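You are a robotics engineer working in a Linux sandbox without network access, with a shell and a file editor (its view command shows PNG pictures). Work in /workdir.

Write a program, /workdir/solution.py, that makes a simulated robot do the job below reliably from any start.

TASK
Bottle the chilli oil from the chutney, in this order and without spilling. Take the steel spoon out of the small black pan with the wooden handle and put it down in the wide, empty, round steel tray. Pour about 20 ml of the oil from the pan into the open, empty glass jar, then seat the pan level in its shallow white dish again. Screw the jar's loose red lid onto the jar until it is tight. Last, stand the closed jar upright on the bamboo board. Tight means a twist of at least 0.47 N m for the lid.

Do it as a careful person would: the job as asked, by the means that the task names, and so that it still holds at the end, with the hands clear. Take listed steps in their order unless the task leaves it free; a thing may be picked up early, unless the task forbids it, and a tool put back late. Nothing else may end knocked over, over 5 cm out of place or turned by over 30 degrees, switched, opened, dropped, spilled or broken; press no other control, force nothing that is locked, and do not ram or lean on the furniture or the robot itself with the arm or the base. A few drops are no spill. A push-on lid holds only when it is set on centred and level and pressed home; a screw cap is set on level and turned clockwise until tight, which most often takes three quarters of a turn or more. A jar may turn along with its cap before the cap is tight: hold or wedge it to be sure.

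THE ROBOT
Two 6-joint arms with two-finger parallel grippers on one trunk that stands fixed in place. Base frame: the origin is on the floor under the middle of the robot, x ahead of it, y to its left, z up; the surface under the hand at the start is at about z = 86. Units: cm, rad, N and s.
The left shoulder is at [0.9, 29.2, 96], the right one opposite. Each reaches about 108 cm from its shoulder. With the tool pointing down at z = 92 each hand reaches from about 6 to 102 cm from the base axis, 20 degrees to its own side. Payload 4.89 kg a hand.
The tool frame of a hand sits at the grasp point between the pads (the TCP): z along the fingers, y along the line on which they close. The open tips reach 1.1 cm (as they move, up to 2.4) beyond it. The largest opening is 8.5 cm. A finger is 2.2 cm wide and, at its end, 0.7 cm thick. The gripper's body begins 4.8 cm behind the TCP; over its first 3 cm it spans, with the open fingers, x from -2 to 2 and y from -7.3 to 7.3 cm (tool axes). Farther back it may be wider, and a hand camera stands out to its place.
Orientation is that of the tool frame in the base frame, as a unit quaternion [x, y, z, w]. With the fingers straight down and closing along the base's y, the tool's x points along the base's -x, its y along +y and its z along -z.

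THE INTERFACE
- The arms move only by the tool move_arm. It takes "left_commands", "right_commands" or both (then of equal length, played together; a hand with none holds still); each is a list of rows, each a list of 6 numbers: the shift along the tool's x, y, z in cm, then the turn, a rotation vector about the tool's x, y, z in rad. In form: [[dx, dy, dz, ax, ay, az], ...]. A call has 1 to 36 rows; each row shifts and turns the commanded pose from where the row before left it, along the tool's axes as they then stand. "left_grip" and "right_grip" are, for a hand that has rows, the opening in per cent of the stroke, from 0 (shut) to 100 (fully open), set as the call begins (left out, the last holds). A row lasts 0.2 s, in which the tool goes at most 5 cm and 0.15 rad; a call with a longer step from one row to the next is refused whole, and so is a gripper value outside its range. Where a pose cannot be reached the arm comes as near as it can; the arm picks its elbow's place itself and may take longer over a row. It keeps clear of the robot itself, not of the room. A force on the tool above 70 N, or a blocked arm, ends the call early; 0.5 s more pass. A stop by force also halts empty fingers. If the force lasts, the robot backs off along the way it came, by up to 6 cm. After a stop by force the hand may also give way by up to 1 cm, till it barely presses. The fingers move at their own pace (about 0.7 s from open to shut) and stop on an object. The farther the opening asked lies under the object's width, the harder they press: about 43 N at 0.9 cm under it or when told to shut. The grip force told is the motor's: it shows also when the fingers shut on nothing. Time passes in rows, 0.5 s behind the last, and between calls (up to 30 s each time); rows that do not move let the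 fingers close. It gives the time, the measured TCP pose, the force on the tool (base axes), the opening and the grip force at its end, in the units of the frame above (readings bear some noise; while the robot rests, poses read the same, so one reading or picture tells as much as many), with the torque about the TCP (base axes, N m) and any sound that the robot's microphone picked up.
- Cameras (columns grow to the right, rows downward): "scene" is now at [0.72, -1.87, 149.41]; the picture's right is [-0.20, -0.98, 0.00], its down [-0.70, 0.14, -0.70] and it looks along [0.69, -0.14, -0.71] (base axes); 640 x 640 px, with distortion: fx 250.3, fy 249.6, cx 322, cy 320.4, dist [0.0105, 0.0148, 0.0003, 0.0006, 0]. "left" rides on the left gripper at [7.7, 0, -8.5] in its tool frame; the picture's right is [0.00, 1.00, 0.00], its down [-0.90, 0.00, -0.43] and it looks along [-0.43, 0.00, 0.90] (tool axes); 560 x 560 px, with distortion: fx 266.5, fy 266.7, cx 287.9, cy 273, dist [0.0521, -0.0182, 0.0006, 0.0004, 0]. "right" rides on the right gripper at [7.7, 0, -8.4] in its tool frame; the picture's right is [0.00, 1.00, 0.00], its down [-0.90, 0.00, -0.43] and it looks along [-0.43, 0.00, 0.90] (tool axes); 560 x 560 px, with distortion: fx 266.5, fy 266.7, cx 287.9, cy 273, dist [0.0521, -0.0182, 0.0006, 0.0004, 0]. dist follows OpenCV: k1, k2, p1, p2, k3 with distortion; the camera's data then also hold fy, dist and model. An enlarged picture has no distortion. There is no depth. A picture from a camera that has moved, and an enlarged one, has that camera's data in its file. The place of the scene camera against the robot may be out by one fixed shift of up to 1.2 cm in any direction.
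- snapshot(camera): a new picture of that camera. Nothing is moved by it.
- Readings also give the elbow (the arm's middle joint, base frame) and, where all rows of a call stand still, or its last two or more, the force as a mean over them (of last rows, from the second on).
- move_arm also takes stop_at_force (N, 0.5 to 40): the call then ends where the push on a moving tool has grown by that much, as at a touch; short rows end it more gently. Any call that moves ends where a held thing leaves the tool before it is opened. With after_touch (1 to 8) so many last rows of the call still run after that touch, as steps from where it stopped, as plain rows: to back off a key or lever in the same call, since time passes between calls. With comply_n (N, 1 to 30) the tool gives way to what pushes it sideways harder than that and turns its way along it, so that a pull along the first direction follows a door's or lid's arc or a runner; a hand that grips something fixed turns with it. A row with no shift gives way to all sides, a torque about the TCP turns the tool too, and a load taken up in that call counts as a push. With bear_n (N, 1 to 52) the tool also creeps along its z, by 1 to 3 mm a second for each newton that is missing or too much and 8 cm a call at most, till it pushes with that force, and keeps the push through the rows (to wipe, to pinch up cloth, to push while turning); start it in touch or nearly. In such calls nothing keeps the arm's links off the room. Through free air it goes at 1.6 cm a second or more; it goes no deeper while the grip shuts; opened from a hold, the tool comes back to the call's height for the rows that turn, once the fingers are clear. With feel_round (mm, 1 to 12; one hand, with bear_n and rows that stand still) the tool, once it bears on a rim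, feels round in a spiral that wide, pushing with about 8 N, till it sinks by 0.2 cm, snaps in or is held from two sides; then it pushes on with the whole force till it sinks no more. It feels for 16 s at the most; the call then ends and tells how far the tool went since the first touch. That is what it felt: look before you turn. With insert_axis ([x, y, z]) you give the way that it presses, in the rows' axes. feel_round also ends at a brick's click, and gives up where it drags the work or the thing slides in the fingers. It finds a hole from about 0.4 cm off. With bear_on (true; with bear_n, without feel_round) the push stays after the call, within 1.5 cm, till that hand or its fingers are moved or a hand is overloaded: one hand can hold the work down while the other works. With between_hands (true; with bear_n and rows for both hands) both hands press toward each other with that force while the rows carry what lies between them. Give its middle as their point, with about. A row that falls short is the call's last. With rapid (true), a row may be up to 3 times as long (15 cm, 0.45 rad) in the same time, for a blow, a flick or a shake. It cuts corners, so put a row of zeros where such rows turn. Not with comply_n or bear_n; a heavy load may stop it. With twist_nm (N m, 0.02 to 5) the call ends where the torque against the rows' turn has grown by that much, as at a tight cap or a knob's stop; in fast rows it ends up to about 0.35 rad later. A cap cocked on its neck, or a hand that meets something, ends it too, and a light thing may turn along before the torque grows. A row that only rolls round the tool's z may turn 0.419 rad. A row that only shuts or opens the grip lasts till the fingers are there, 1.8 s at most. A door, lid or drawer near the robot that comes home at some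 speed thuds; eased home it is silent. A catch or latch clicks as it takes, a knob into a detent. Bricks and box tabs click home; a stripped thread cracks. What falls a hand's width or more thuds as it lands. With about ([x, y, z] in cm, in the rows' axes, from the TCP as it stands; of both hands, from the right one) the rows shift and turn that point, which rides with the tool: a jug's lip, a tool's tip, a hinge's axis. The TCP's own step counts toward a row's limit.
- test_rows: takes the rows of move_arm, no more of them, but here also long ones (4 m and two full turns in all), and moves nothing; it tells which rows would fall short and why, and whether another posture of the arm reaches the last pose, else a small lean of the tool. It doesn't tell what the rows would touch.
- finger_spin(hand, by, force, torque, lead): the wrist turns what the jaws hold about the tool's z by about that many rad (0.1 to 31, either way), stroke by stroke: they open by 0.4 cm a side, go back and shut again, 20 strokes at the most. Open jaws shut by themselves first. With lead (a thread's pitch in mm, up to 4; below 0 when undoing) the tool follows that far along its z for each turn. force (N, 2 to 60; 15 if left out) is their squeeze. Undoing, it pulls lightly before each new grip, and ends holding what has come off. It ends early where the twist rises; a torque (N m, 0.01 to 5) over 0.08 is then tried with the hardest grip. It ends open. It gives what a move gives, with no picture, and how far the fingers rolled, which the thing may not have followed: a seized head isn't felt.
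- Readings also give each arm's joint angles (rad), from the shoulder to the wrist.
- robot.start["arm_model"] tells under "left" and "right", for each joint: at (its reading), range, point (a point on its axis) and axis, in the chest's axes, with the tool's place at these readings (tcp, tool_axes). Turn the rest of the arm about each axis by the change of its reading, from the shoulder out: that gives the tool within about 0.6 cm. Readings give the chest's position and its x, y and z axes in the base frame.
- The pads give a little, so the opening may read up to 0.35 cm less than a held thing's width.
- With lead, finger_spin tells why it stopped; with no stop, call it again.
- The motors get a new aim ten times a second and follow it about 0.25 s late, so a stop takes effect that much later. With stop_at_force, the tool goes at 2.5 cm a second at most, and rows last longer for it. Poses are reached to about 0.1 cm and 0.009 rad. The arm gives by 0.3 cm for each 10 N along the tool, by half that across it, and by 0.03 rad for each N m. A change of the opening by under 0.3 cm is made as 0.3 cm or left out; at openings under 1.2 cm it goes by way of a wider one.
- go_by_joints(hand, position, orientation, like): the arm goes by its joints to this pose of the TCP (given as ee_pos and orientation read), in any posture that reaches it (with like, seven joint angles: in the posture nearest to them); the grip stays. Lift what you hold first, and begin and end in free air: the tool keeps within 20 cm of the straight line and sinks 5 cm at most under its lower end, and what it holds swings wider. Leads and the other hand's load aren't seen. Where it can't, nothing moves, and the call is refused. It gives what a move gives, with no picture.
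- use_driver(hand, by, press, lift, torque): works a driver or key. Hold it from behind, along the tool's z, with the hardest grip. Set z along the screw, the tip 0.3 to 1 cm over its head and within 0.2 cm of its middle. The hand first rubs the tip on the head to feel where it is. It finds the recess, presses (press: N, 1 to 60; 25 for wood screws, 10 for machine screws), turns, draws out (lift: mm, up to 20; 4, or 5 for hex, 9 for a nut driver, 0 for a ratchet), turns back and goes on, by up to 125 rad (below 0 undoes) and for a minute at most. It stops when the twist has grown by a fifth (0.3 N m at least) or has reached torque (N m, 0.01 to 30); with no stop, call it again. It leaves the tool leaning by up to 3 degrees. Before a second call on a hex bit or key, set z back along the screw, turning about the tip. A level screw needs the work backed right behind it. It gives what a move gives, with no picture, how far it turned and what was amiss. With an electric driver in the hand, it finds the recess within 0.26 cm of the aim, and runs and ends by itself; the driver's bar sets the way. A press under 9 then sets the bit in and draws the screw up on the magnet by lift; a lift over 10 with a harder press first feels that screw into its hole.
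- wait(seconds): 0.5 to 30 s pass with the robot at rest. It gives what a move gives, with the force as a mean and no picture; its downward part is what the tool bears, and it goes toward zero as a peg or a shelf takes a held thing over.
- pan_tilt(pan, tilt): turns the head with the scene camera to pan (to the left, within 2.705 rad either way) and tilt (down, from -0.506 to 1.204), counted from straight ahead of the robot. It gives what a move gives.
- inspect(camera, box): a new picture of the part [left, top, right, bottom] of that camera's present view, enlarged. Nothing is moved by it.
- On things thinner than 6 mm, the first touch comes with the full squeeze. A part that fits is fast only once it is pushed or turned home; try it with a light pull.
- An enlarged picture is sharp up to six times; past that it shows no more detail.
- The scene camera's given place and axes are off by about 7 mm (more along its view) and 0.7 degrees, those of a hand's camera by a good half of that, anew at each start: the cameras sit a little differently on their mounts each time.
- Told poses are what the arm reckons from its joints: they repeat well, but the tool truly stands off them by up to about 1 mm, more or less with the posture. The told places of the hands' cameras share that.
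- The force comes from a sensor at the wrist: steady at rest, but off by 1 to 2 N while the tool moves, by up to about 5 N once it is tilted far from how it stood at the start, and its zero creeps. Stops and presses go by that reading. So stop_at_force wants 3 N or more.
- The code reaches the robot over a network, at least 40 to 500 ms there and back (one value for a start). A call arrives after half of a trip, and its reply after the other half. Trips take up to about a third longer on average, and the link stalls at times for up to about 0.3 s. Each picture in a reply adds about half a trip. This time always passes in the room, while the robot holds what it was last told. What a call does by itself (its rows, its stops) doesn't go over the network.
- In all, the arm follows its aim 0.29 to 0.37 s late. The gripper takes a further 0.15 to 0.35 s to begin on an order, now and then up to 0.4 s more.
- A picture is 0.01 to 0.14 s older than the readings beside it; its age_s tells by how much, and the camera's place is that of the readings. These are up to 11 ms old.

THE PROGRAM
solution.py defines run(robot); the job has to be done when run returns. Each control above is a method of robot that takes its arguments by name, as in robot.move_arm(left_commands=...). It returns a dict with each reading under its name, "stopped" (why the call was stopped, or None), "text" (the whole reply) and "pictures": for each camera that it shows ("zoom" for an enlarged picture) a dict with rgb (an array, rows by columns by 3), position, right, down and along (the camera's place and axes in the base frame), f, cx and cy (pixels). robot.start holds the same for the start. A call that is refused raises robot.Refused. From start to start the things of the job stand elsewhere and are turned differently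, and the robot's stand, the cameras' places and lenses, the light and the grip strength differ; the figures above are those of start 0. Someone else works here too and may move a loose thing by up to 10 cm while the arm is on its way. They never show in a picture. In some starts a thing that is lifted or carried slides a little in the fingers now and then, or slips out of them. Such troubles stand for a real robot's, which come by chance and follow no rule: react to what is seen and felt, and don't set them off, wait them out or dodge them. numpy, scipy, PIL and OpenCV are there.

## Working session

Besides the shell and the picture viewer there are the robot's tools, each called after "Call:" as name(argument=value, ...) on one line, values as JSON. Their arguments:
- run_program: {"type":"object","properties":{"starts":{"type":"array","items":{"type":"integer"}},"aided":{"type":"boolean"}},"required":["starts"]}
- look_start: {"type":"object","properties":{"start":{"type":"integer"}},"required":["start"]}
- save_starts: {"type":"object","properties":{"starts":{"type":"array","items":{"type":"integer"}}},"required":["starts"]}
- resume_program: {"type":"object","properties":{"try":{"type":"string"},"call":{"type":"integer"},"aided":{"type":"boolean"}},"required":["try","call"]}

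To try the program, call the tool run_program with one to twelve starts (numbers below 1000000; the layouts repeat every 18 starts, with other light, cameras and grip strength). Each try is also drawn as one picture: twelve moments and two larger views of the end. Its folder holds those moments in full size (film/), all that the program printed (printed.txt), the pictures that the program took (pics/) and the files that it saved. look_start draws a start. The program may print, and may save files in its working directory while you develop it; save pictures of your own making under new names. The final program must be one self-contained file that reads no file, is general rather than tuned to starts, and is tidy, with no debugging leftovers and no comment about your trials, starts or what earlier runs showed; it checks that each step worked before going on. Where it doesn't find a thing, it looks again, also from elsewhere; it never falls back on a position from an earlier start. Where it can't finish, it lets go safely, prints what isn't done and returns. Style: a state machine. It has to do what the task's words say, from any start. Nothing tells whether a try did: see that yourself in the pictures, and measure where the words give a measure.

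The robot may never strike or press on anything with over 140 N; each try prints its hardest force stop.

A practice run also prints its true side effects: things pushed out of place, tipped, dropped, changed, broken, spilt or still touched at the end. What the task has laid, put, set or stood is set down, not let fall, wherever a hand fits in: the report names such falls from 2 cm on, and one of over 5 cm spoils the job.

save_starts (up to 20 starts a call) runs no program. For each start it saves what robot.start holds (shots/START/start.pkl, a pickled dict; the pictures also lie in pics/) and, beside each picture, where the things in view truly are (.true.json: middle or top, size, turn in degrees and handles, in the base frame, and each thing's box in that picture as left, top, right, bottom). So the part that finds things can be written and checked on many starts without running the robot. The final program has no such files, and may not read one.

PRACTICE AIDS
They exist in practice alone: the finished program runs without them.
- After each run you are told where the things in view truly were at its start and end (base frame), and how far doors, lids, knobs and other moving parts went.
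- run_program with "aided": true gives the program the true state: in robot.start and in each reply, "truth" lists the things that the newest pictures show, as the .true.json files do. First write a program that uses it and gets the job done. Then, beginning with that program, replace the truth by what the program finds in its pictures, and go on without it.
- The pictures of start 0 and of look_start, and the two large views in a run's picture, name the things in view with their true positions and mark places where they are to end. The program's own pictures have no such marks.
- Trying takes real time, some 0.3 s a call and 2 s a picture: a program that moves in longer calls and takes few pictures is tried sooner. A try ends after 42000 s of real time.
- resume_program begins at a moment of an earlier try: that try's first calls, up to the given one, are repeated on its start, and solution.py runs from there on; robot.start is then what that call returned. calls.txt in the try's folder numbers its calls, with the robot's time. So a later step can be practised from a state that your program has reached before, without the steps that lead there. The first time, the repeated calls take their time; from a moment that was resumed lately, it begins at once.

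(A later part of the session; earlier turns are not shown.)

View /tmp/m0.png

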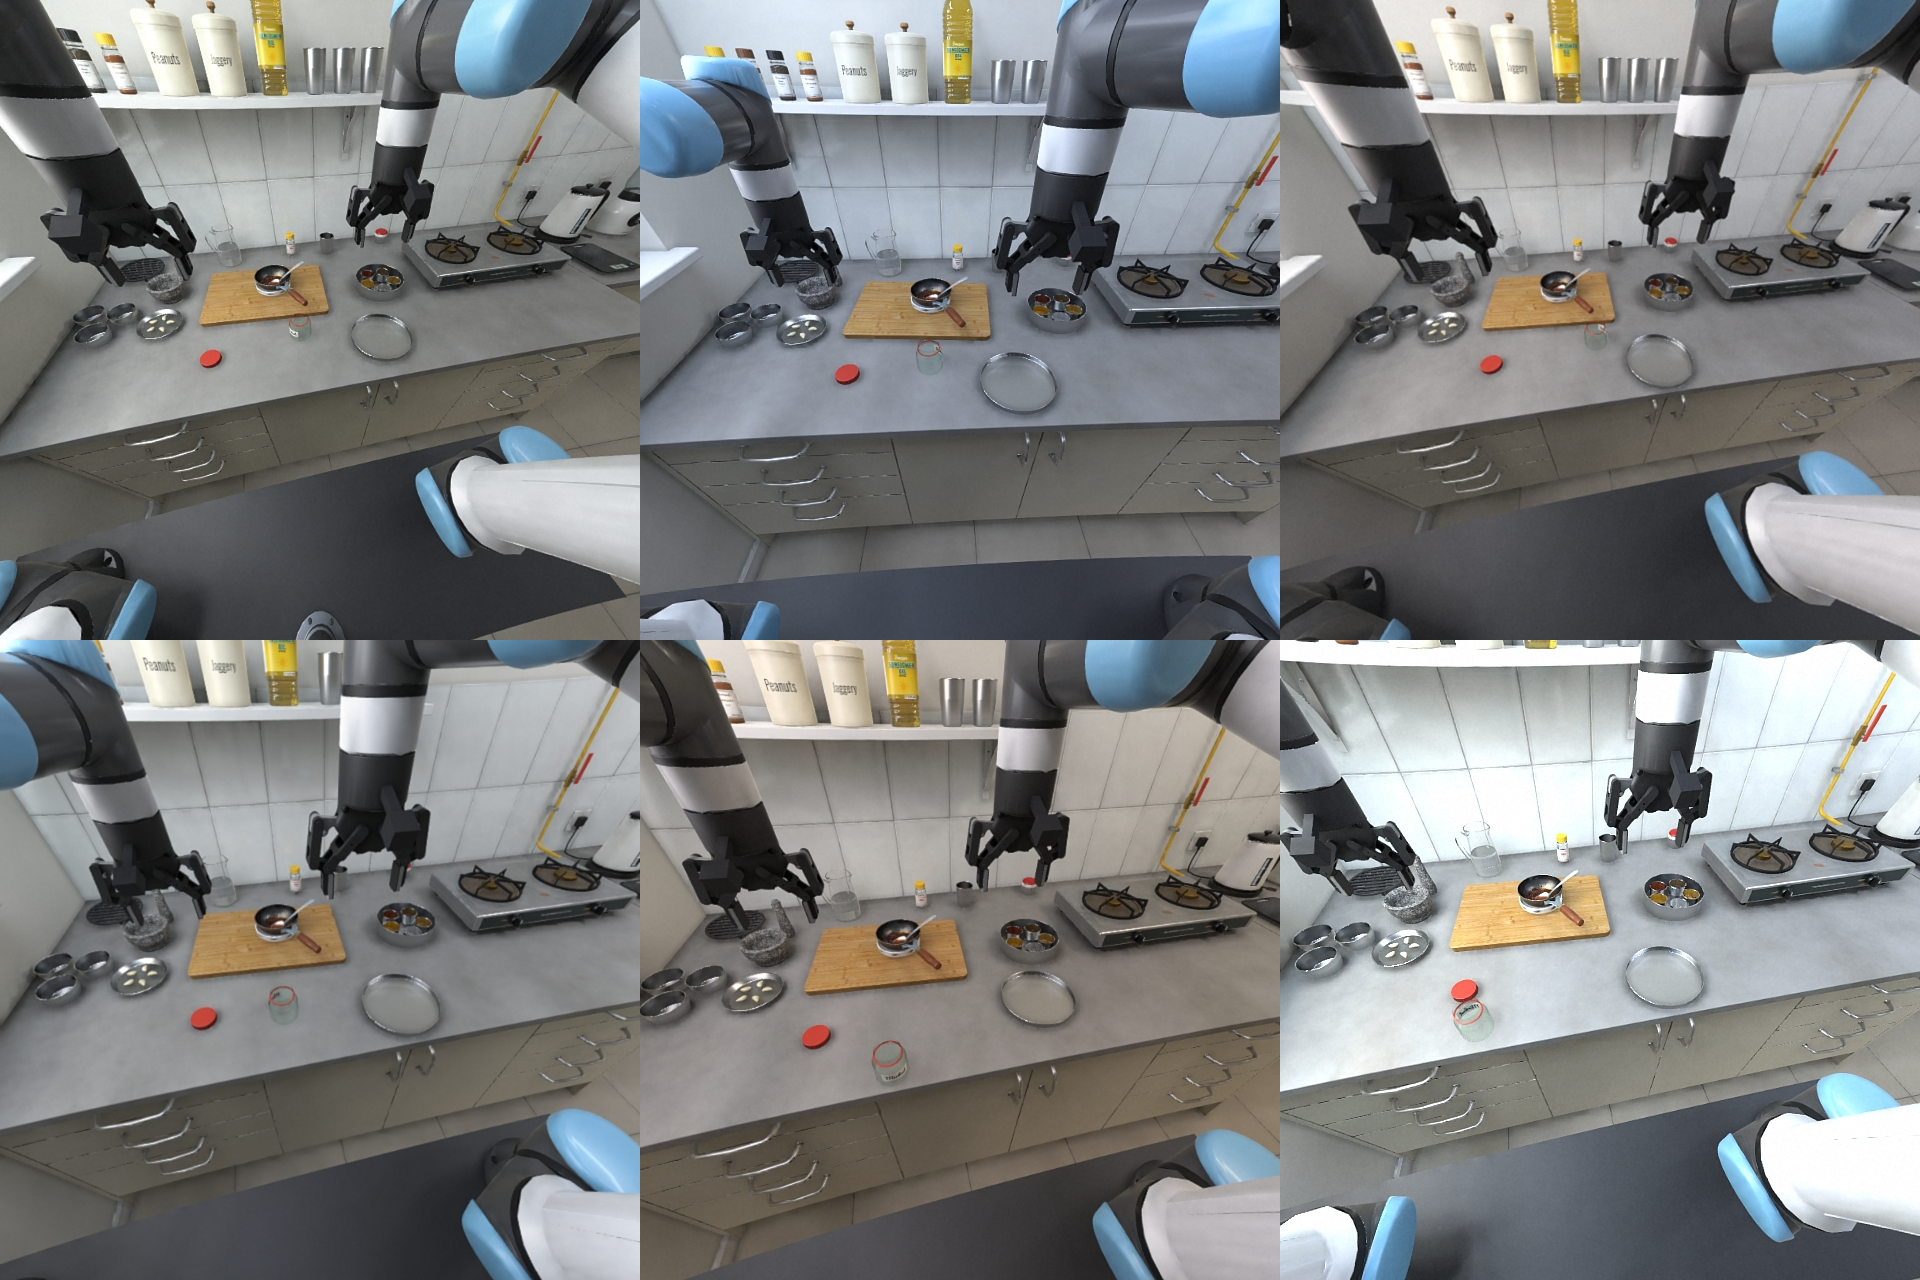

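View /tmp/m1.png

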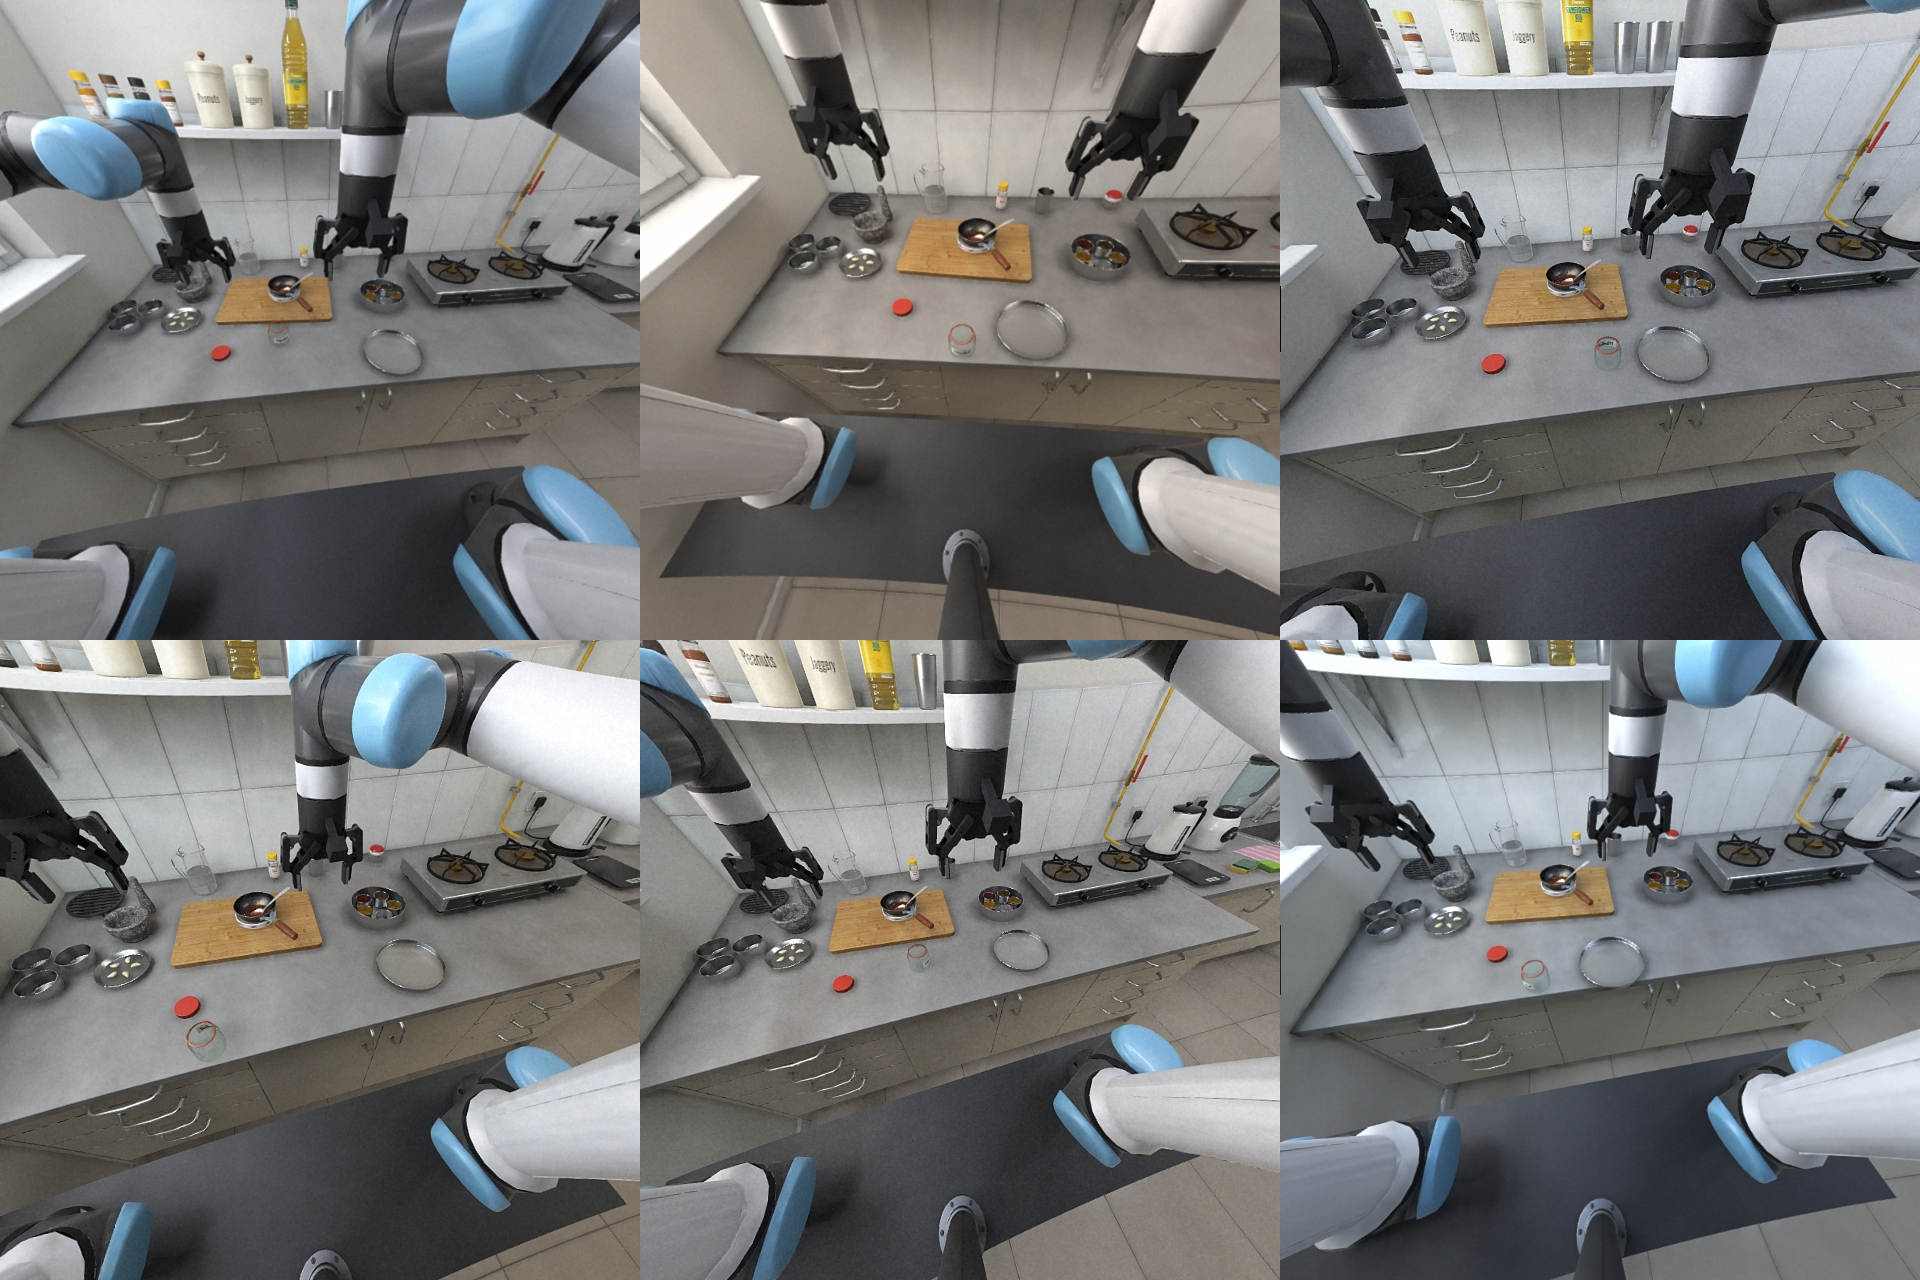

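```bash
mkdir -p /workdir/dev && cd /workdir/dev && cat > base.py <<'EOF'
import numpy as np, cv2, pickle, time, os
from scipy.spatial.transform import Rotation as Rot, Slerp
np.set_printoptions(precision=3, suppress=True, linewidth=160)

def unit(v):
    v = np.asarray(v, float); return v/np.linalg.norm(v)
def frame(z, x):
    z = unit(z); x = np.asarray(x, float); x = unit(x - z*(x@z))
    return np.column_stack([x, np.cross(z, x), z])
def rotv(v): return Rot.from_rotvec(v).as_matrix()
def rz(a): return rotv([0,0,a])
DOWN = np.diag([-1.,1.,-1.])

class Bot:
    def __init__(s, robot):
        s.r = robot; s.last = robot.start; s.n = 0
    def pose(s, h):
        return np.array(s.last[h+'_ee_pos'], float), Rot.from_quat(s.last[h+'_orientation']).as_matrix()
    def rows(s, p0, R0, p1, R1, step=4.0, turn=0.12):
        w = Rot.from_matrix(R0.T@R1).as_rotvec()
        n = max(1, int(np.ceil(max(np.linalg.norm(p1-p0)/step, np.linalg.norm(w)/turn))))
        out = []
        for i in range(n):
            R = R0@rotv(w*i/n)
            out.append([float(x) for x in np.r_[R.T@(p1-p0)/n, w/n]])
        return out
    def go(s, h, p, R=None, grip=None, step=4.0, turn=0.12, **kw):
        p0, R0 = s.pose(h)
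        R = R0 if R is None else R
        rows = s.rows(p0, R0, np.array(p, float), R, step, turn)
        for i in range(0, len(rows), 36):
            a = {h+'_commands': rows[i:i+36]}
            if grip is not None: a[h+'_grip'] = grip
            s.last = s.r.move_arm(**a, **kw)
            if s.last['stopped']: break
        q, Q = s.pose(h)
        print('go', h, np.array(p), 'err', q-p, round(Rot.from_matrix(Q.T@R).magnitude(),4), 'F', s.last[h+'_force'], 'T', s.last[h+'_ft_torque'], 'w', s.last[h+'_width'], 't', s.last['t'], 'stop', s.last['stopped'], list(s.last.get('pictures',{})))
        return s.last
    def save(s, name, rep):
        pickle.dump(rep, open(name+'.pkl','wb'))
    def snap(s, cam, name):
        r = s.r.snapshot(camera=cam); s.save(name, r); return r
    def zoom(s, cam, box, name):
        r = s.r.inspect(camera=cam, box=[int(b) for b in box]); s.save(name, r); return r

def project(pic, P):
    P = np.atleast_2d(P) - pic['position']
    x = P@pic['right']/(P@pic['along']); y = P@pic['down']/(P@pic['along'])
    d = pic.get('dist')
    if d is not None:
        k1,k2,p1,p2,k3 = d; r2 = x*x+y*y; g = 1+k1*r2+k2*r2*r2+k3*r2**3
        x, y = x*g+2*p1*x*y+p2*(r2+2*x*x), y*g+p1*(r2+2*y*y)+2*p2*x*y
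    return np.column_stack([pic['f']*x+pic['cx'], pic.get('fy',pic['f'])*y+pic['cy']])
CAM_P = np.array([7.7,0,-8.45]); CAM_R = frame([-0.431,0,0.902],[0,1,0])
def look_pose(target, along, dist, right):
    C = frame(along, right); R = C@CAM_R.T
    return np.array(target)-unit(along)*dist-R@CAM_P, R
EOF
cat > e1.py <<'EOF'
def run(robot):
    print(os.getcwd(), [m for m in dir(robot) if not m.startswith('_')])
    b = Bot(robot)
    T = {t['name']:t for t in robot.start['truth']}
    print(robot.start['truth'])
    pan = np.array(T['dish']['top'])+[0,0,3]
    jar = np.array(T['chutney jar']['centre']); lid=np.array(T['lid']['centre'])
    r=b.go('left', [40,35,115])
    print(r['text'])
    def box(pic,P,rad):
        c=project(pic,P)[0]; h=rad*pic['f']/np.linalg.norm(P-pic['position'])
        return [c[0]-h,c[1]-h,c[0]+h,c[1]+h]
    s=b.snap('scene','s0'); print(s['text']); print(s.keys())
    z=b.zoom('scene',box(s['pictures']['scene'],pan,20),'z0'); print(z['text']); print({k:(v if k!='rgb' else v.shape) for k,v in z['pictures']['zoom'].items()})
    p,R=look_pose(pan+[-2,-2,0],[0.2,0,-1],25,[0,1,0]); b.go('right',p,R); s=b.snap('right','s1')
    b.zoom('right',box(s['pictures']['right'],pan,9),'z1')
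    p,R=look_pose(pan,[1,0.0,-0.45],27,[0,1,0]); print(p)
    p,R=look_pose(pan+[0,0,3],[1,0.0,-0.5],30,[0,-1,0]); print(p)
    p,R=look_pose(pan+[-2,-2,0],[1,0,-1],25,[0,1,0]); b.go('right',p,R); s=b.snap('right','s2')
    b.zoom('right',box(s['pictures']['right'],pan,9),'z2')
    p,R=look_pose(jar,[0.6,0,-1],25,[0,1,0]); b.go('right',p+[0,0,5],R); b.go('right',p,R); s=b.snap('right','s3')
    b.zoom('right',box(s['pictures']['right'],jar,7),'z3')
    p,R=look_pose(lid,[0.8,0,-1],22,[0,1,0]); b.go('left',p,R); s=b.snap('left','s4')
    b.zoom('left',box(s['pictures']['left'],lid,5),'z4')
    for i in range(4):
        r=robot.wait(seconds=1+i*3); print(r['text'])
EOF
cat base.py e1.py > ../solution.py
```

```text
(no output)
```

Call:
run_program(starts=[0], aided=true)

```text
start 0: the program ran to its end; ended at 41 s after 20 calls; force stops 0; side effects: none; picture: runs/002_start0/film.png
truly, at the start (base frame, cm): steel spoon middle [82.7, -5.1, 93.0], turned -84.0 degrees; spice tin lid middle [49.8, -32.7, 86.8], turned -68.0 degrees; tempering pan middle [76.2, -1.9, 91.7], turned -90.0 degrees; chutney jar middle [56.8, -6.7, 90.4], turned -156.0 degrees; dish top [82.4, 0.3, 88.6], turned -90.0 degrees; bamboo board middle [81.3, 3.5, 86.9], turned -94.0 degrees; lid middle [52.0, 22.0, 86.7], turned -90.0 degrees
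truly, at the end (base frame, cm): steel spoon middle [82.7, -5.1, 93.0], turned -84.0 degrees; spice tin lid middle [49.8, -32.7, 86.8], turned -68.0 degrees; tempering pan middle [76.2, -1.9, 91.7], turned -90.0 degrees; chutney jar middle [56.8, -6.7, 90.4], turned -156.0 degrees; bamboo board middle [81.3, 3.5, 86.9], turned -94.0 degrees; lid middle [52.0, 22.0, 86.7], turned -90.0 degrees; garlic clove middle [68.8, 42.9, 87.0], turned 126.0 degrees; small steel plate middle [71.0, 40.5, 86.8], turned -90.0 degrees; flowered dish middle [82.4, 0.3, 89.2], turned -90.0 degrees; top left counter drawer middle [70.3, 38.9, 74.1], slid to 0.0 (shut 0.0, open 70.5); turmeric cup middle [74.2, -36.1, 88.2], turned -90.0 degrees; rock salt cup middle [70.3, -41.5, 88.2], turned -90.0 degrees; small steel bowl middle [68.0, 58.5, 88.0], turned -90.0 degrees; small steel bowl middle [77.0, 53.0, 88.0], turned -90.0 degrees; stone mortar middle [87.0, 40.0, 89.6], turned -90.0 degrees
truly, parts that move: top left counter drawer slides from 0 (shut) to 705 (open) mm: 0 at the start, 0 to 0 on the way, 0 at the end
axes: [[1.0, 0.0, 0.0], [0.0, 1.0, 0.0], [0.0, 0.0, 1.0]]
head pan, tilt: [-0.197, 0.792]
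t: 22.7
left_ee_pos: [47.65, 21.95, 97.39]
left_orientation: [0.0, 0.994, 0.001, 0.112]
left_force: [-0.4, 0.4, 0.1]
left_mean force: [-0.38, 0.57, 0.04]
left_ft_torque: [-0.04, -0.04, 0.01]
left_width: 8.52
left_grasp_force: 0.0
left_joint angles: [0.176, -0.108, 0.0, 2.197, 2.313, 1.611, 0.173]
left_elbow: [1.42, 42.12, 138.28]
right_ee_pos: [52.4, -6.69, 104.21]
right_orientation: [-0.001, 0.999, 0.0, 0.044]
right_force: [-0.8, -0.2, -0.4]
right_mean force: [-0.68, -0.24, -0.51]
right_ft_torque: [0.01, -0.11, 0.03]
right_width: 8.52
right_grasp_force: 0.1
right_joint angles: [0.435, 0.171, 0.0, 1.667, 1.918, 1.607, 0.431]
right_elbow: [12.32, -38.29, 137.89]
chest position: [-0.01, -0.01, 96.01]
chest axes: [[1.0, 0.0, 0.0], [0.0, 1.0, 0.0], [0.0, 0.0, 1.0]]
head pan, tilt: [-0.197, 0.792]
t: 30.5
left_ee_pos: [47.65, 21.95, 97.39]
left_orientation: [0.0, 0.994, 0.001, 0.112]
left_force: [-0.5, 0.7, 0.1]
left_mean force: [-0.42, 0.64, 0.08]
left_ft_torque: [-0.08, -0.05, -0.01]
left_width: 8.52
left_grasp_force: 0.0
left_joint angles: [0.176, -0.108, 0.0, 2.197, 2.313, 1.611, 0.173]
left_elbow: [1.42, 42.12, 138.28]
right_ee_pos: [52.4, -6.69, 104.21]
right_orientation: [-0.001, 0.999, 0.0, 0.044]
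right_force: [-0.7, -0.3, -0.7]
right_mean force: [-0.69, -0.22, -0.49]
right_ft_torque: [0.04, -0.1, 0.03]
right_width: 8.52
right_grasp_force: 0.0
right_joint angles: [0.435, 0.171, 0.0, 1.667, 1.918, 1.607, 0.431]
right_elbow: [12.32, -38.29, 137.89]
chest position: [-0.01, -0.01, 96.01]
chest axes: [[1.0, 0.0, 0.0], [0.0, 1.0, 0.0], [0.0, 0.0, 1.0]]
head pan, tilt: [-0.197, 0.792]
t: 41.2
left_ee_pos: [47.65, 21.95, 97.39]
left_orientation: [0.0, 0.994, 0.001, 0.112]
left_force: [-0.4, 0.7, 0.0]
left_mean force: [-0.43, 0.65, 0.07]
left_ft_torque: [-0.09, -0.04, -0.01]
left_width: 8.52
left_grasp_force: 0.1
left_joint angles: [0.176, -0.108, 0.0, 2.197, 2.313, 1.611, 0.173]
left_elbow: [1.42, 42.12, 138.28]
right_ee_pos: [52.4, -6.69, 104.21]
right_orientation: [-0.001, 0.999, 0.0, 0.044]
right_force: [-0.7, -0.1, -0.4]
right_mean force: [-0.7, -0.19, -0.52]
right_ft_torque: [0.0, -0.1, 0.02]
right_width: 8.52
right_grasp_force: 0.0
right_joint angles: [0.435, 0.171, 0.0, 1.667, 1.918, 1.607, 0.431]
right_elbow: [12.32, -38.29, 137.89]
chest position: [-0.01, -0.01, 96.01]
chest axes: [[1.0, 0.0, 0.0], [0.0, 1.0, 0.0], [0.0, 0.0, 1.0]]
head pan, tilt: [-0.197, 0.792]
```

```bash
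cd /workdir/runs/002_start0; ls -R . | head -80; head -c 5000 printed.txt; cat calls.txt
```

```text
.:
calls.txt
film
film.png
pics
printed.txt
s0.pkl
s1.pkl
s2.pkl
s3.pkl
s4.pkl
solution.py
z0.pkl
z1.pkl
z2.pkl
z3.pkl
z4.pkl

./film:
00_0s.png
01_2s.png
02_2s.png
03_9s.png
04_16s.png
05_16s.png
06_23s.png
07_23s.png
08_30s.png
09_41s.png
10_41s.png
11_41s.png

./pics:
000_left.json
000_left.png
000_right.json
000_right.png
000_scene.json
000_scene.png
002_scene.json
002_scene.png
003_zoom.json
003_zoom.png
005_right.json
005_right.png
006_zoom.json
006_zoom.png
009_right.json
009_right.png
010_zoom.json
010_zoom.png
013_right.json
013_right.png
014_zoom.json
014_zoom.png
017_left.json
017_left.png
018_zoom.json
018_zoom.png
/workdir/runs/002_start0 ['Refused', 'start']
[{'name': 'steel spoon', 'centre': [82.7, -5.1, 93.0], 'size': [16.5, 3.7, 4.8], 'yaw': -84.0, 'tilt': 16, 'foot_top_z': [88.5, 97.6]}, {'name': 'spice tin lid', 'centre': [49.8, -32.7, 86.8], 'size': [19.9, 19.9, 1.6], 'yaw': -68.0, 'tilt': 0, 'foot_top_z': [86.0, 87.6]}, {'name': 'tempering pan', 'centre': [76.2, -1.9, 91.7], 'size': [17.6, 26.5, 6.2], 'yaw': -90.0, 'tilt': 0, 'foot_top_z': [88.6, 94.8], 'handles': [[67.6, -7.7, 93.5]]}, {'name': 'chutney jar', 'centre': [56.8, -6.7, 90.4], 'size': [7.2, 7.2, 8.8], 'yaw': -156.0, 'tilt': 0, 'foot_top_z': [86.0, 94.8]}, {'name': 'dish', 'top': [82.4, 0.3, 88.6], 'size': [9.4, 9.4], 'yaw': -90.0}, {'name': 'bamboo board', 'centre': [81.3, 3.5, 86.9], 'size': [46.0, 31.0, 1.8], 'yaw': -94.0, 'tilt': 0, 'foot_top_z': [86.0, 87.8]}, {'name': 'lid', 'centre': [52.0, 22.0, 86.7], 'size': [6.1, 6.1, 1.5], 'yaw': -90.0, 'tilt': 0, 'foot_top_z': [86.0, 87.5]}]
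go left [ 40  35 115] err [0.01 0.01 0.02] 0.0049 F [-0.7, -0.3, 0.8] T [0.01, -0.11, 0.02] w 8.52 t 1.9 stop None []
t: 1.9
left_ee_pos: [40.01, 35.01, 115.02]
left_orientation: [0.002, 1.0, -0.002, -0.001]
left_force: [-0.7, -0.3, 0.8]
left_ft_torque: [0.01, -0.11, 0.02]
left_width: 8.52
left_grasp_force: 0.0
left_joint angles: [-0.195, -0.408, 0.0, 1.871, 1.461, 1.567, -0.199]
left_elbow: [-10.5, 37.99, 135.01]
right_ee_pos: [41.47, -22.98, 126.96]
right_orientation: [0.0, 1.0, 0.0, 0.001]
right_force: [0.1, -0.1, 0.0]
right_ft_torque: [0.01, 0.01, 0.02]
right_width: 8.52
right_grasp_force: 0.2
right_joint angles: [0.152, -0.209, 0.0, 1.426, 1.218, 1.571, 0.154]
right_elbow: [-2.8, -42.69, 137.6]
left joints allow a turn about the tool's z of: [2.793, -3.142]
chest position: [-0.02, -0.02, 96.01]
chest axes: [[1.0, 0.0, 0.0001], [0.0, 1.0, 0.0001], [-0.0001, -0.0001, 1.0]]
head pan, tilt: [-0.199, 0.792]
taken
dict_keys(['stopped', 'text', 'taken', 'truth', 'pictures'])
6.39 times; it has an f, cx and cy of its own
{'position': array([  0.73,  -1.87, 149.41]), 'right': array([-0.197, -0.98 ,  0.   ]), 'down': array([-0.698,  0.14 , -0.702]), 'along': array([ 0.688, -0.138, -0.712]), 'f': 1599.3, 'cx': 619.7, 'cy': 591.2, 'age_s': 0.07, 'rgb': (640, 640, 3)}
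go right [ 80.884  -1.7   106.031] err [-5.864 -3.07   2.929] 0.0423 F [-0.2, -0.5, -0.6] T [0.09, -0.01, 0.02] w 8.52 t 6.1 stop None []
[ 69.114   0.3   101.202]
[ 63.878   0.3   100.166]
go right [ 72.798  -1.7   103.876] err [ 0.012 -0.09   0.064] 0.0064 F [0.2, 0.6, -0.1] T [-0.09, 0.04, -0.02] w 8.52 t 8.8 stop None []
go right [ 52.402  -6.7   109.153] err [-0.082 -0.02  -0.053] 0.0095 F [0.2, -0.1, -0.3] T [0.01, 0.03, 0.02] w 8.52 t 11.6 stop None []
go right [ 52.402  -6.7   104.153] err [-0.012  0.03   0.057] 0.0069 F [-0.3, -0.1, -0.3] T [0.02, -0.03, 0.0] w 8.52 t 12.8 stop None []
go left [47.674 22.    97.398] err [-0.004  0.02   0.052] 0.0077 F [-0.7, 0.9, 0.2] T [-0.11, -0.08, -0.01] w 8.52 t 15.6 stop None []
t: 18.0
left_ee_pos: [47.65, 21.95, 97.39]
left_orientation: [0.0, 0.994, 0.001, 0.112]
left_force: [-0.4, 0.5, 0.0]
left_mean force: [-0.34, 0.6, 0.06]
left_ft_torque: [-0.06, -0.04, 0.0]
left_width: 8.52
left_grasp_force: 0.0
left_joint angles: [0.176, -0.108, 0.0, 2.197, 2.313, 1.611, 0.173]
left_elbow: [1.42, 42.12, 138.28]
right_ee_pos: [52.4, -6.69, 104.21]
right_orientation: [-0.001, 0.999, 0.0, 0.044]
right_force: [-0.6, -0.4, -0.3]
right_mean force: [-0.65, -0.24, -0.51]
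right_ft_torque: [0.06, -0.08, 0.02]
right_width: 8.52
right_grasp_force: 0.0
right_joint angles: [0.435, 0.171, 0.0, 1.667, 1.918, 1.607, 0.431]
right_elbow: [12.32, -38.29, 137.89]
chest position: [-0.01, -0.01, 96.01]
chest axes: [[1.0, 0.0, 0.0], [0.0, 1.0, 0.0], [0.0, 0.0, 1.0]]
head pan, tilt: [-0.197, 0.792]
t: 22.7
left_ee_pos: [47.65, 21.95, 97.39]
left_orientation: [0.0, 0.994, 0.001, 0.112]
left_force: [-0.4, 0.4, 0.1]
left_mean force: [-0.38, 0.57, 0.04]
left_ft_torque: [-0.04, -0.04, 0.01]
left_width: 8.52
left_grasp_force: 0.0
left_joint angles: [0.176, -0.108, 0.0, 2.197, 2.313, 1.611, 0.173]
left_elbow: [1.42, 42.12, 138.28]
right_ee_pos: [52.4, -6.69, 104.21]
right_orientation: [-0.001, 0.999, 0.0, 0.044]
right_force: [-0.8, -0.2, -0.4]
right_mean force: [-0.68, -0.24, -0.51]
right_ft_torque: [0.01, -0.11, 0.03]
right_width: 8.52
right_grasp_force: 0.1
right_joint angles: [0.435, 0.171, 0.0, 1.667, 1.918, 1.607, 0.431]
right_elbow: [12.32, -38.29, 137.89]
chest position: [-0.01, -0.01, 96.01]
chest axes: [[1.0, 0.0, 0.0], [0.0, 1.0, 0.0], [0.0, 0.0, 1.0]]
head pan, tilt: [-0.197, 0.792]
t: 30.5
left_ee_pos: [47.65, 21.95, 97.39]
left_orientation: [0.0, 0.994, 0.001, 0.112]
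left_force: [-0.5, 0.7, 0.1]
left_mean force: [-0.42, 0.64, 0.08]
left_ft_torque: [-0.08, -0.05, -0.01]
left_width: 8.52
left_grasp_force: 0.0
left_joint angles: [0.176, -0.108, 0.0, 2.197, 2.313, 1.611, 0.173]
left_elbow: [1.42, 42.12, 138.28]
right_ee_pos: [52.4, -6.69, 104.21]
right_orientation: [-0.001, 0.999, 0.0, 0.0441 1.9 s move_arm
2 2.4 s snapshot
3 2.7 s inspect
4 6.1 s move_arm
5 6.4 s snapshot
6 6.7 s inspect
7 8.8 s move_arm
8 9.1 s snapshot
9 9.4 s inspect
10 11.6 s move_arm
11 12.8 s move_arm
12 13.1 s snapshot
13 13.4 s inspect
14 15.6 s move_arm
15 15.8 s snapshot
16 16.1 s inspect
17 18.0 s wait
18 22.7 s wait
19 30.5 s wait
20 41.2 s wait
```

```bash
cd /workdir/dev; cat > mont.py <<'EOF'
import sys
from PIL import Image
out=sys.argv[1]; cols=int(sys.argv[2]); size=int(sys.argv[3]); fs=sys.argv[4:]
rows=(len(fs)+cols-1)//cols
im=Image.new('RGB',(cols*size,rows*size))
for i,f in enumerate(fs):
    a=Image.open(f).convert('RGB'); k=size/max(a.size); a=a.resize((int(a.size[0]*k),int(a.size[1]*k)),Image.LANCZOS)
    im.paste(a,((i%cols)*size,(i//cols)*size))
im.save(out)
EOF
cd ../runs/002_start0/pics; python3 /workdir/dev/mont.py /tmp/a.png 3 560 003_zoom.png 006_zoom.png 010_zoom.png 009_right.png 014_zoom.png 018_zoom.png
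```

```text
(no output)
```

View /tmp/a.png

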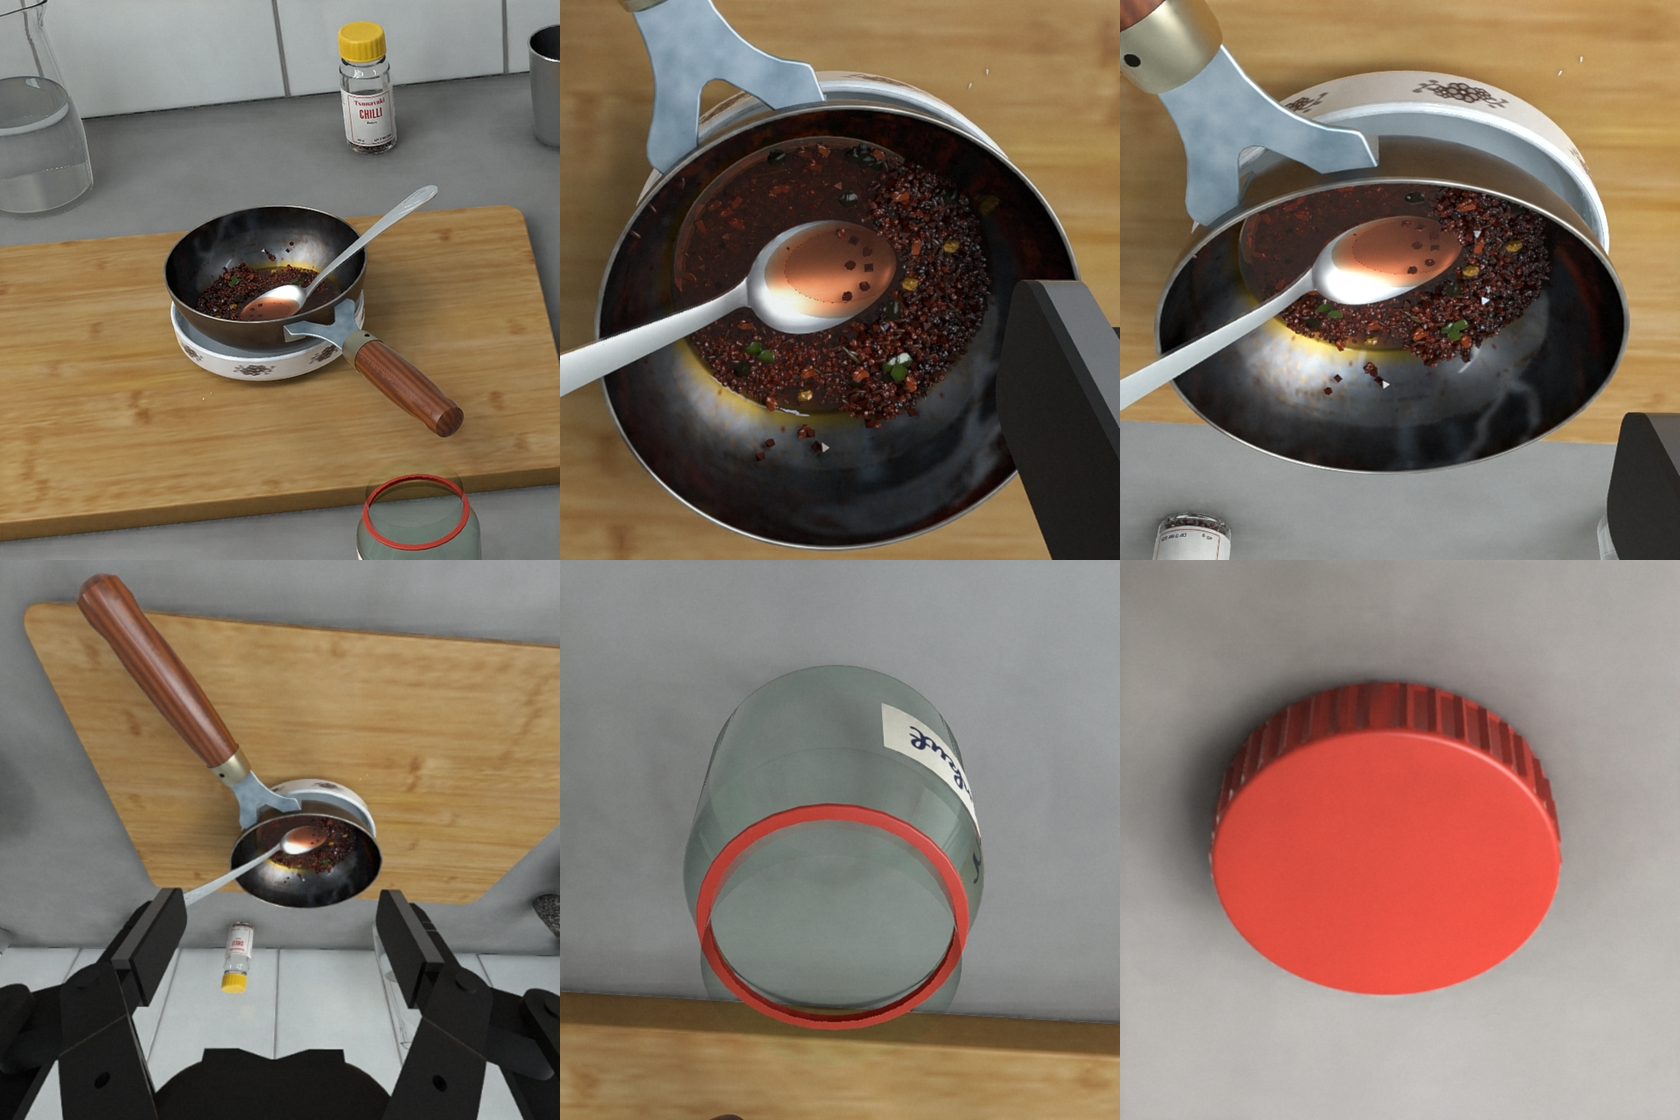

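```bash
cd /workdir/dev; cat > kin.py <<'EOF'
from base import *
class Arm:
    def __init__(s, start, h):
        m = start['arm_model'][h]; k=[0,1,3,4,5,6]
        s.at=np.array(m['at'])[k]; s.rng=np.array(m['range'])[k]
        c=np.array(start['chest position'])
        s.pt=np.array(m['point'])[k]+c; s.ax=np.array([unit(a) for a in np.array(m['axis'])[k]])
        s.tcp=np.array(m['tcp'])+c; s.R=Rot.from_matrix(np.array(m['tool_axes']).T).as_matrix()
    def fk(s,q):
        R=np.eye(3); t=np.zeros(3); P=[];A=[]
        for i in range(6):
            P.append(R@s.pt[i]+t); A.append(R@s.ax[i])
            Q=rotv(s.ax[i]*(q[i]-s.at[i])); t=t+R@(s.pt[i]-Q@s.pt[i]); R=R@Q
        return R@s.tcp+t, R@s.R, np.array(P), np.array(A)
    def ik(s,p,R,q,it=30):
        q=np.array(q,float)
        for _ in range(it):
            p0,R0,P,A=s.fk(q)
            e=np.r_[p-p0,20*Rot.from_matrix(R@R0.T).as_rotvec()]
            if np.linalg.norm(e)<0.01: return q,True
            J=np.vstack([np.cross(A,p0-P).T,20*A.T])
            d=np.linalg.solve(J.T@J+0.05*np.eye(6),J.T@e)
            q=q+d*min(1,0.4/np.abs(d).max())
        return q,False
    def all_ik(s,p,R,n=40):
        rng=np.random.default_rng(0); out=[]
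        for i in range(n):
            q,ok=s.ik(p,R,rng.uniform(s.rng[:,0],s.rng[:,1]),60)
            if not ok: continue
            mid=s.rng.mean(1); q=(q-mid+np.pi)%(2*np.pi)-np.pi+mid
            if (q<s.rng[:,0]).any() or (q>s.rng[:,1]).any(): continue
            if not any(np.abs(q-o).max()<0.05 for o in out): out.append(q)
        return out
def tool(head, dip, cam_up):
    """head: azimuth of the fingers (deg); dip below horizontal (deg)"""
    h,d=np.radians(head),np.radians(dip)
    z=np.array([np.cos(h)*np.cos(d),np.sin(h)*np.cos(d),-np.sin(d)])
    x=np.array([np.cos(h)*np.sin(d),np.sin(h)*np.sin(d),np.cos(d)])
    return frame(z,x if cam_up else -x)
st=pickle.load(open('/workdir/shots/0/start.pkl','rb'))
L,Rr=Arm(st,'left'),Arm(st,'right')
def show(a,p,R,label=''):
    print(label,p)
    for q in a.all_ik(np.array(p,float),R):
        _,_,P,A=a.fk(q); print('    q',np.degrees(q).round(),'elbow',P[2].round(),'w1',P[3].round(),'w2',P[4].round())
if __name__=='__main__':
    for a in (L,Rr):
        _,_,P,A=a.fk(np.zeros(6)); print(P,A,a.fk(np.zeros(6))[:2])
    show(Rr,[71,-5.8,93.5],tool(28,45,1),'handle up')
    show(Rr,[71,-5.8,93.5],tool(28,60,0),'handle camback')
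    show(Rr,[88.5,-5,96],tool(6,55,1),'spoon')
    show(Rr,[88.5,-5,96],tool(6,55,0),'spoon')
    for hd in (-30,-60,-90,-110):
        show(L,[55,0,90],tool(hd,15,1),f'jar {hd}')
EOF
python3 kin.py
```

```text
[[  5.99   41.99   96.01 ]
 [  5.987  28.189  96.01 ]
 [  5.996  41.29  138.511]
 [  5.995  41.293 177.708]
 [  5.996  28.592 177.708]
 [ 16.     18.582 177.712]] [[ 0.  0. -1.]
 [ 0.  1.  0.]
 [ 0.  1. -0.]
 [-0. -1. -0.]
 [ 1. -0. -0.]
 [-0.  1. -0.]] (array([ 15.993,   4.382, 177.708]), array([[-1., -0.,  0.],
       [-0., -0., -1.],
       [ 0., -1.,  0.]]))
[[  5.99  -42.01   96.01 ]
 [  5.989 -28.209  96.01 ]
 [  5.992 -41.308 138.507]
 [  5.988 -41.315 177.705]
 [  5.981 -28.606 177.705]
 [ 15.989 -18.607 177.702]] [[ 0.  0.  1.]
 [-0.  1.  0.]
 [-0.  1. -0.]
 [ 0. -1.  0.]
 [-1. -0. -0.]
 [-0.  1. -0.]] (array([ 15.987,  -4.407, 177.7  ]), array([[-1., -0., -0.],
       [-0.,  0.,  1.],
       [-0.,  1., -0.]]))
handle up [71, -5.8, 93.5]
    q [ 16.  31. 106. 182.  81. 171.] elbow [ 27. -35. 132.] w1 [ 53. -28. 104.] w2 [ 49. -16. 104.]
    q [ 16.  37.  71. -27. -81.  -9.] elbow [ 30. -34. 130.] w1 [ 66. -24. 118.] w2 [ 63. -12. 118.]
handle camback [71, -5.8, 93.5]
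    q [ 17.  29.  98. 156.  84. -10.] elbow [ 26. -35. 133.] w1 [ 56. -26. 110.] w2 [ 52. -14. 110.]
    q [ 17.  46.  52. -52. -84. 170.] elbow [ 35. -32. 125.] w1 [ 72. -21. 119.] w2 [ 69.  -9. 119.]
spoon [88.5, -5, 96]
    q [  17.   48.   64.  146.   97. -171.] elbow [ 36. -32. 125.] w1 [ 71. -21. 110.] w2 [ 67.  -9. 110.]
spoon [88.5, -5, 96]
    q [ 17.  48.  64. 146.  97.   9.] elbow [ 36. -32. 125.] w1 [ 71. -21. 110.] w2 [ 67.  -9. 110.]
jar -30 [55, 0, 90]
    q [ 28.  22. 116.  34. -88.  -1.] elbow [ 20.  34. 135.] w1 [ 43.  22. 106.] w2 [ 37.  10. 106.]
jar -60 [55, 0, 90]
    q [ 12.  46. 124. 238.  44. 164.] elbow [ 36.  35. 126.] w1 [42. 33. 87.] w2 [40. 21. 87.]
    q [ 12.  25. 112.  26. -44. -16.] elbow [ 24.  37. 134.] w1 [ 50.  32. 106.] w2 [ 47.  19. 106.]
jar -90 [55, 0, 90]
    q [  6.  39. 119. 179.  16. 112.] elbow [ 33.  39. 129.] w1 [47. 37. 93.] w2 [46. 24. 93.]
    q [  6.  46.  85. -28. -16. -68.] elbow [ 36.  38. 126.] w1 [ 66.  35. 100.] w2 [ 64.  22. 100.]
jar -110 [55, 0, 90]
    q [  7.  35. 101.  95.  20.  47.] elbow [ 30.  39. 131.] w1 [ 57.  35. 103.] w2 [ 55.  23. 103.]
    q [   7.   62.   70.  271.  -20. -133.] elbow [ 43.  37. 116.] w1 [72. 34. 90.] w2 [71. 21. 90.]
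```

```bash
cd /workdir/dev; python3 - <<'EOF'
s=open('kin.py').read()
a=s.index('class Arm'); b=s.index("st=pickle")
open('kinlib.py','w').write(s[a:b]+'''
def joints(b,h): return np.array(b.last[h+'_joint angles'])[[0,1,3,4,5,6]]
def goq(b,arm,h,q):
    p,R,_,_=arm.fk(q)
    try:
        b.last=b.r.go_by_joints(hand=h,position=[float(x) for x in p],orientation=[float(x) for x in Rot.from_matrix(R).as_quat()],like=[float(x) for x in np.insert(q,2,0)])
        print('goq',h,p,np.degrees(q).round(),np.degrees(joints(b,h)).round(),b.last['t'],b.last['stopped'], b.pose(h)[0]-p)
        return True
    except b.r.Refused as e:
        print('refused',e); return False
def box(pic,P,rad):
    c=project(pic,P)[0]; h=rad*pic['f']/np.linalg.norm(P-pic['position'])
    return [c[0]-h,c[1]-h,c[0]+h,c[1]+h]
''')
EOF
cat > e2.py <<'EOF'
def run(robot):
    b = Bot(robot); L,Rr=Arm(robot.start,'left'),Arm(robot.start,'right')
    T = {t['name']:t for t in robot.start['truth']}
    pan = np.array(T['dish']['top'])+[0,0,3]
    b.go('left',[40,35,120])
    q0=joints(b,'right')
    q1,ok=Rr.ik(np.array([55,-20,118.]),tool(25,45,1),np.radians([16,10,90,-27,-81,-9]))
    if not goq(b,Rr,'right',q1):
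        for k in (1,2,3,4):
            goq(b,Rr,'right',q0+(q1-q0)*k/4)
    n=0
    for tgt,al,d in [(pan,[0.4,0.2,-1],30),(pan,[1,0.5,-1],28),(pan,[1,0.5,-0.6],30),(pan,[0.3,1,-1],28),(pan,[0.6,-0.4,-1],28)]:
        al=unit(al); right=np.cross(al,[0,0,1]); 
        p,R=look_pose(tgt+[-3,-4,0],al,d,-right if False else right)
        b.go('right',p,R); print(np.degrees(joints(b,'right')).round())
        s=b.snap('right',f's{n}'); pic=s['pictures']['right']
        for nm,P,rad in [('p',pan,8),('s',np.array([83.3,-10,96]),6),('h',np.array([69,-7,93.5]),8)]:
            try: b.zoom('right',box(pic,P,rad),f'z{n}{nm}')
            except robot.Refused as e: print(e)
        n+=1
    b.go('right',[50,-5,105],tool(0,20,1))
    p,R=look_pose([42,-5,109],[0,-1,-0.0],35,[0,0,1]); 
    b.go('left',[42,25,108],tool(-90,25,0)); print(np.degrees(joints(b,'left')).round())
    b.snap('left','g0')
    b.go('right',[50,-5,105],tool(0,20,1),grip=0);b.snap('left','g1');b.snap('right','g2')
EOF
cat base.py kinlib.py e2.py > ../solution.py
```

```text
(no output)
```

Call:
run_program(starts=[0], aided=true)

```text
start 0: the program ran to its end; ended at 34 s after 33 calls; force stops 0; side effects: none; picture: runs/003_start0/film.png
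truly, at the start (base frame, cm): steel spoon middle [82.7, -5.1, 93.0], turned -84.0 degrees; spice tin lid middle [49.8, -32.7, 86.8], turned -68.0 degrees; tempering pan middle [76.2, -1.9, 91.7], turned -90.0 degrees; chutney jar middle [56.8, -6.7, 90.4], turned -156.0 degrees; dish top [82.4, 0.3, 88.6], turned -90.0 degrees; bamboo board middle [81.3, 3.5, 86.9], turned -94.0 degrees; lid middle [52.0, 22.0, 86.7], turned -90.0 degrees
truly, at the end (base frame, cm): steel spoon middle [82.7, -5.1, 93.0], turned -84.0 degrees; spice tin lid middle [49.8, -32.7, 86.8], turned -68.0 degrees; tempering pan middle [76.2, -1.9, 91.7], turned -90.0 degrees; chutney jar middle [56.8, -6.7, 90.4], turned -156.0 degrees; bamboo board middle [81.3, 3.5, 86.9], turned -94.0 degrees; lid middle [52.0, 22.0, 86.7], turned -90.0 degrees; flowered dish middle [82.4, 0.3, 89.2], turned -90.0 degrees; garlic clove middle [68.8, 42.9, 87.0], turned 126.0 degrees; small steel plate middle [71.0, 40.5, 86.8], turned -90.0 degrees; turmeric cup middle [74.2, -36.1, 88.2], turned -90.0 degrees
go left [ 40  35 120] err [-0.07  0.01  0.04] 0.0045 F [-0.8, -0.3, 0.7] T [0.02, -0.12, 0.03] w 8.52 t 2.0 stop None []
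goq right [ 55. -20. 118.] [  2.   3.  82. -52. -74. -16.] [  2.   3.  82. -52. -74. -16.] 6.4 None [ 0.03 -0.03 -0.  ]
go right [ 69.744  -8.528 107.647] err [-0.084  0.108 -0.057] 0.0065 F [-1.1, 0.3, 1.4] T [-0.16, 0.05, -0.09] w 8.52 t 8.4 stop None []
[ 14.  27.  67. -37. -80.  -9.]
go right [ 66.059 -10.371 100.508] err [ 0.041 -0.109  0.042] 0.0075 F [-1.0, 1.4, 2.4] T [-0.28, 0.28, -0.26] w 8.52 t 11.5 stop None []
[ 11.  16. 105.  14. -74.  -5.]
go right [ 62.984 -11.908  97.699] err [-0.044  0.038 -0.039] 0.0065 F [-0.7, 1.2, 3.6] T [-0.32, 0.49, -0.22] w 8.52 t 14.1 stop None []
[  9.  15. 121.  43. -73.  -1.]
go right [ 75.204 -17.687 101.011] err [-0.024  0.037  0.109] 0.0096 F [0.0, -2.1, 4.1] T [-0.46, 0.17, 0.06] w 8.52 t 18.0 stop None []
[-10.  51.  55. -55. -20. -70.]
go right [ 68.869   3.32  103.501] err [ 0.211 -0.96  -0.071] 0.0789 F [-1.3, 2.6, 0.6] T [-0.21, 0.02, -0.18] w 8.52 t 23.6 stop None []
[  40.   66.   14.  -66. -145.   52.]
go right [ 50  -5 105] err [-0.04 -0.06  0.02] 0.0069 F [0.0, 1.4, 1.4] T [-0.14, 0.22, -0.22] w 8.52 t 27.2 stop None []
go left [ 42  25 108] err [-0.01  0.01 -0.07] 0.0023 F [0.2, 0.9, 2.3] T [0.24, 0.0, -0.08] w 8.52 t 31.2 stop None []
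[ -30.  -14.  122.   61.   38. -143.]
go right [ 50  -5 105] err [0.02 0.03 0.02] 0.0075 F [-0.7, 2.2, 2.2] T [-0.18, 0.29, -0.33] w 0.0 t 33.3 stop None []
```

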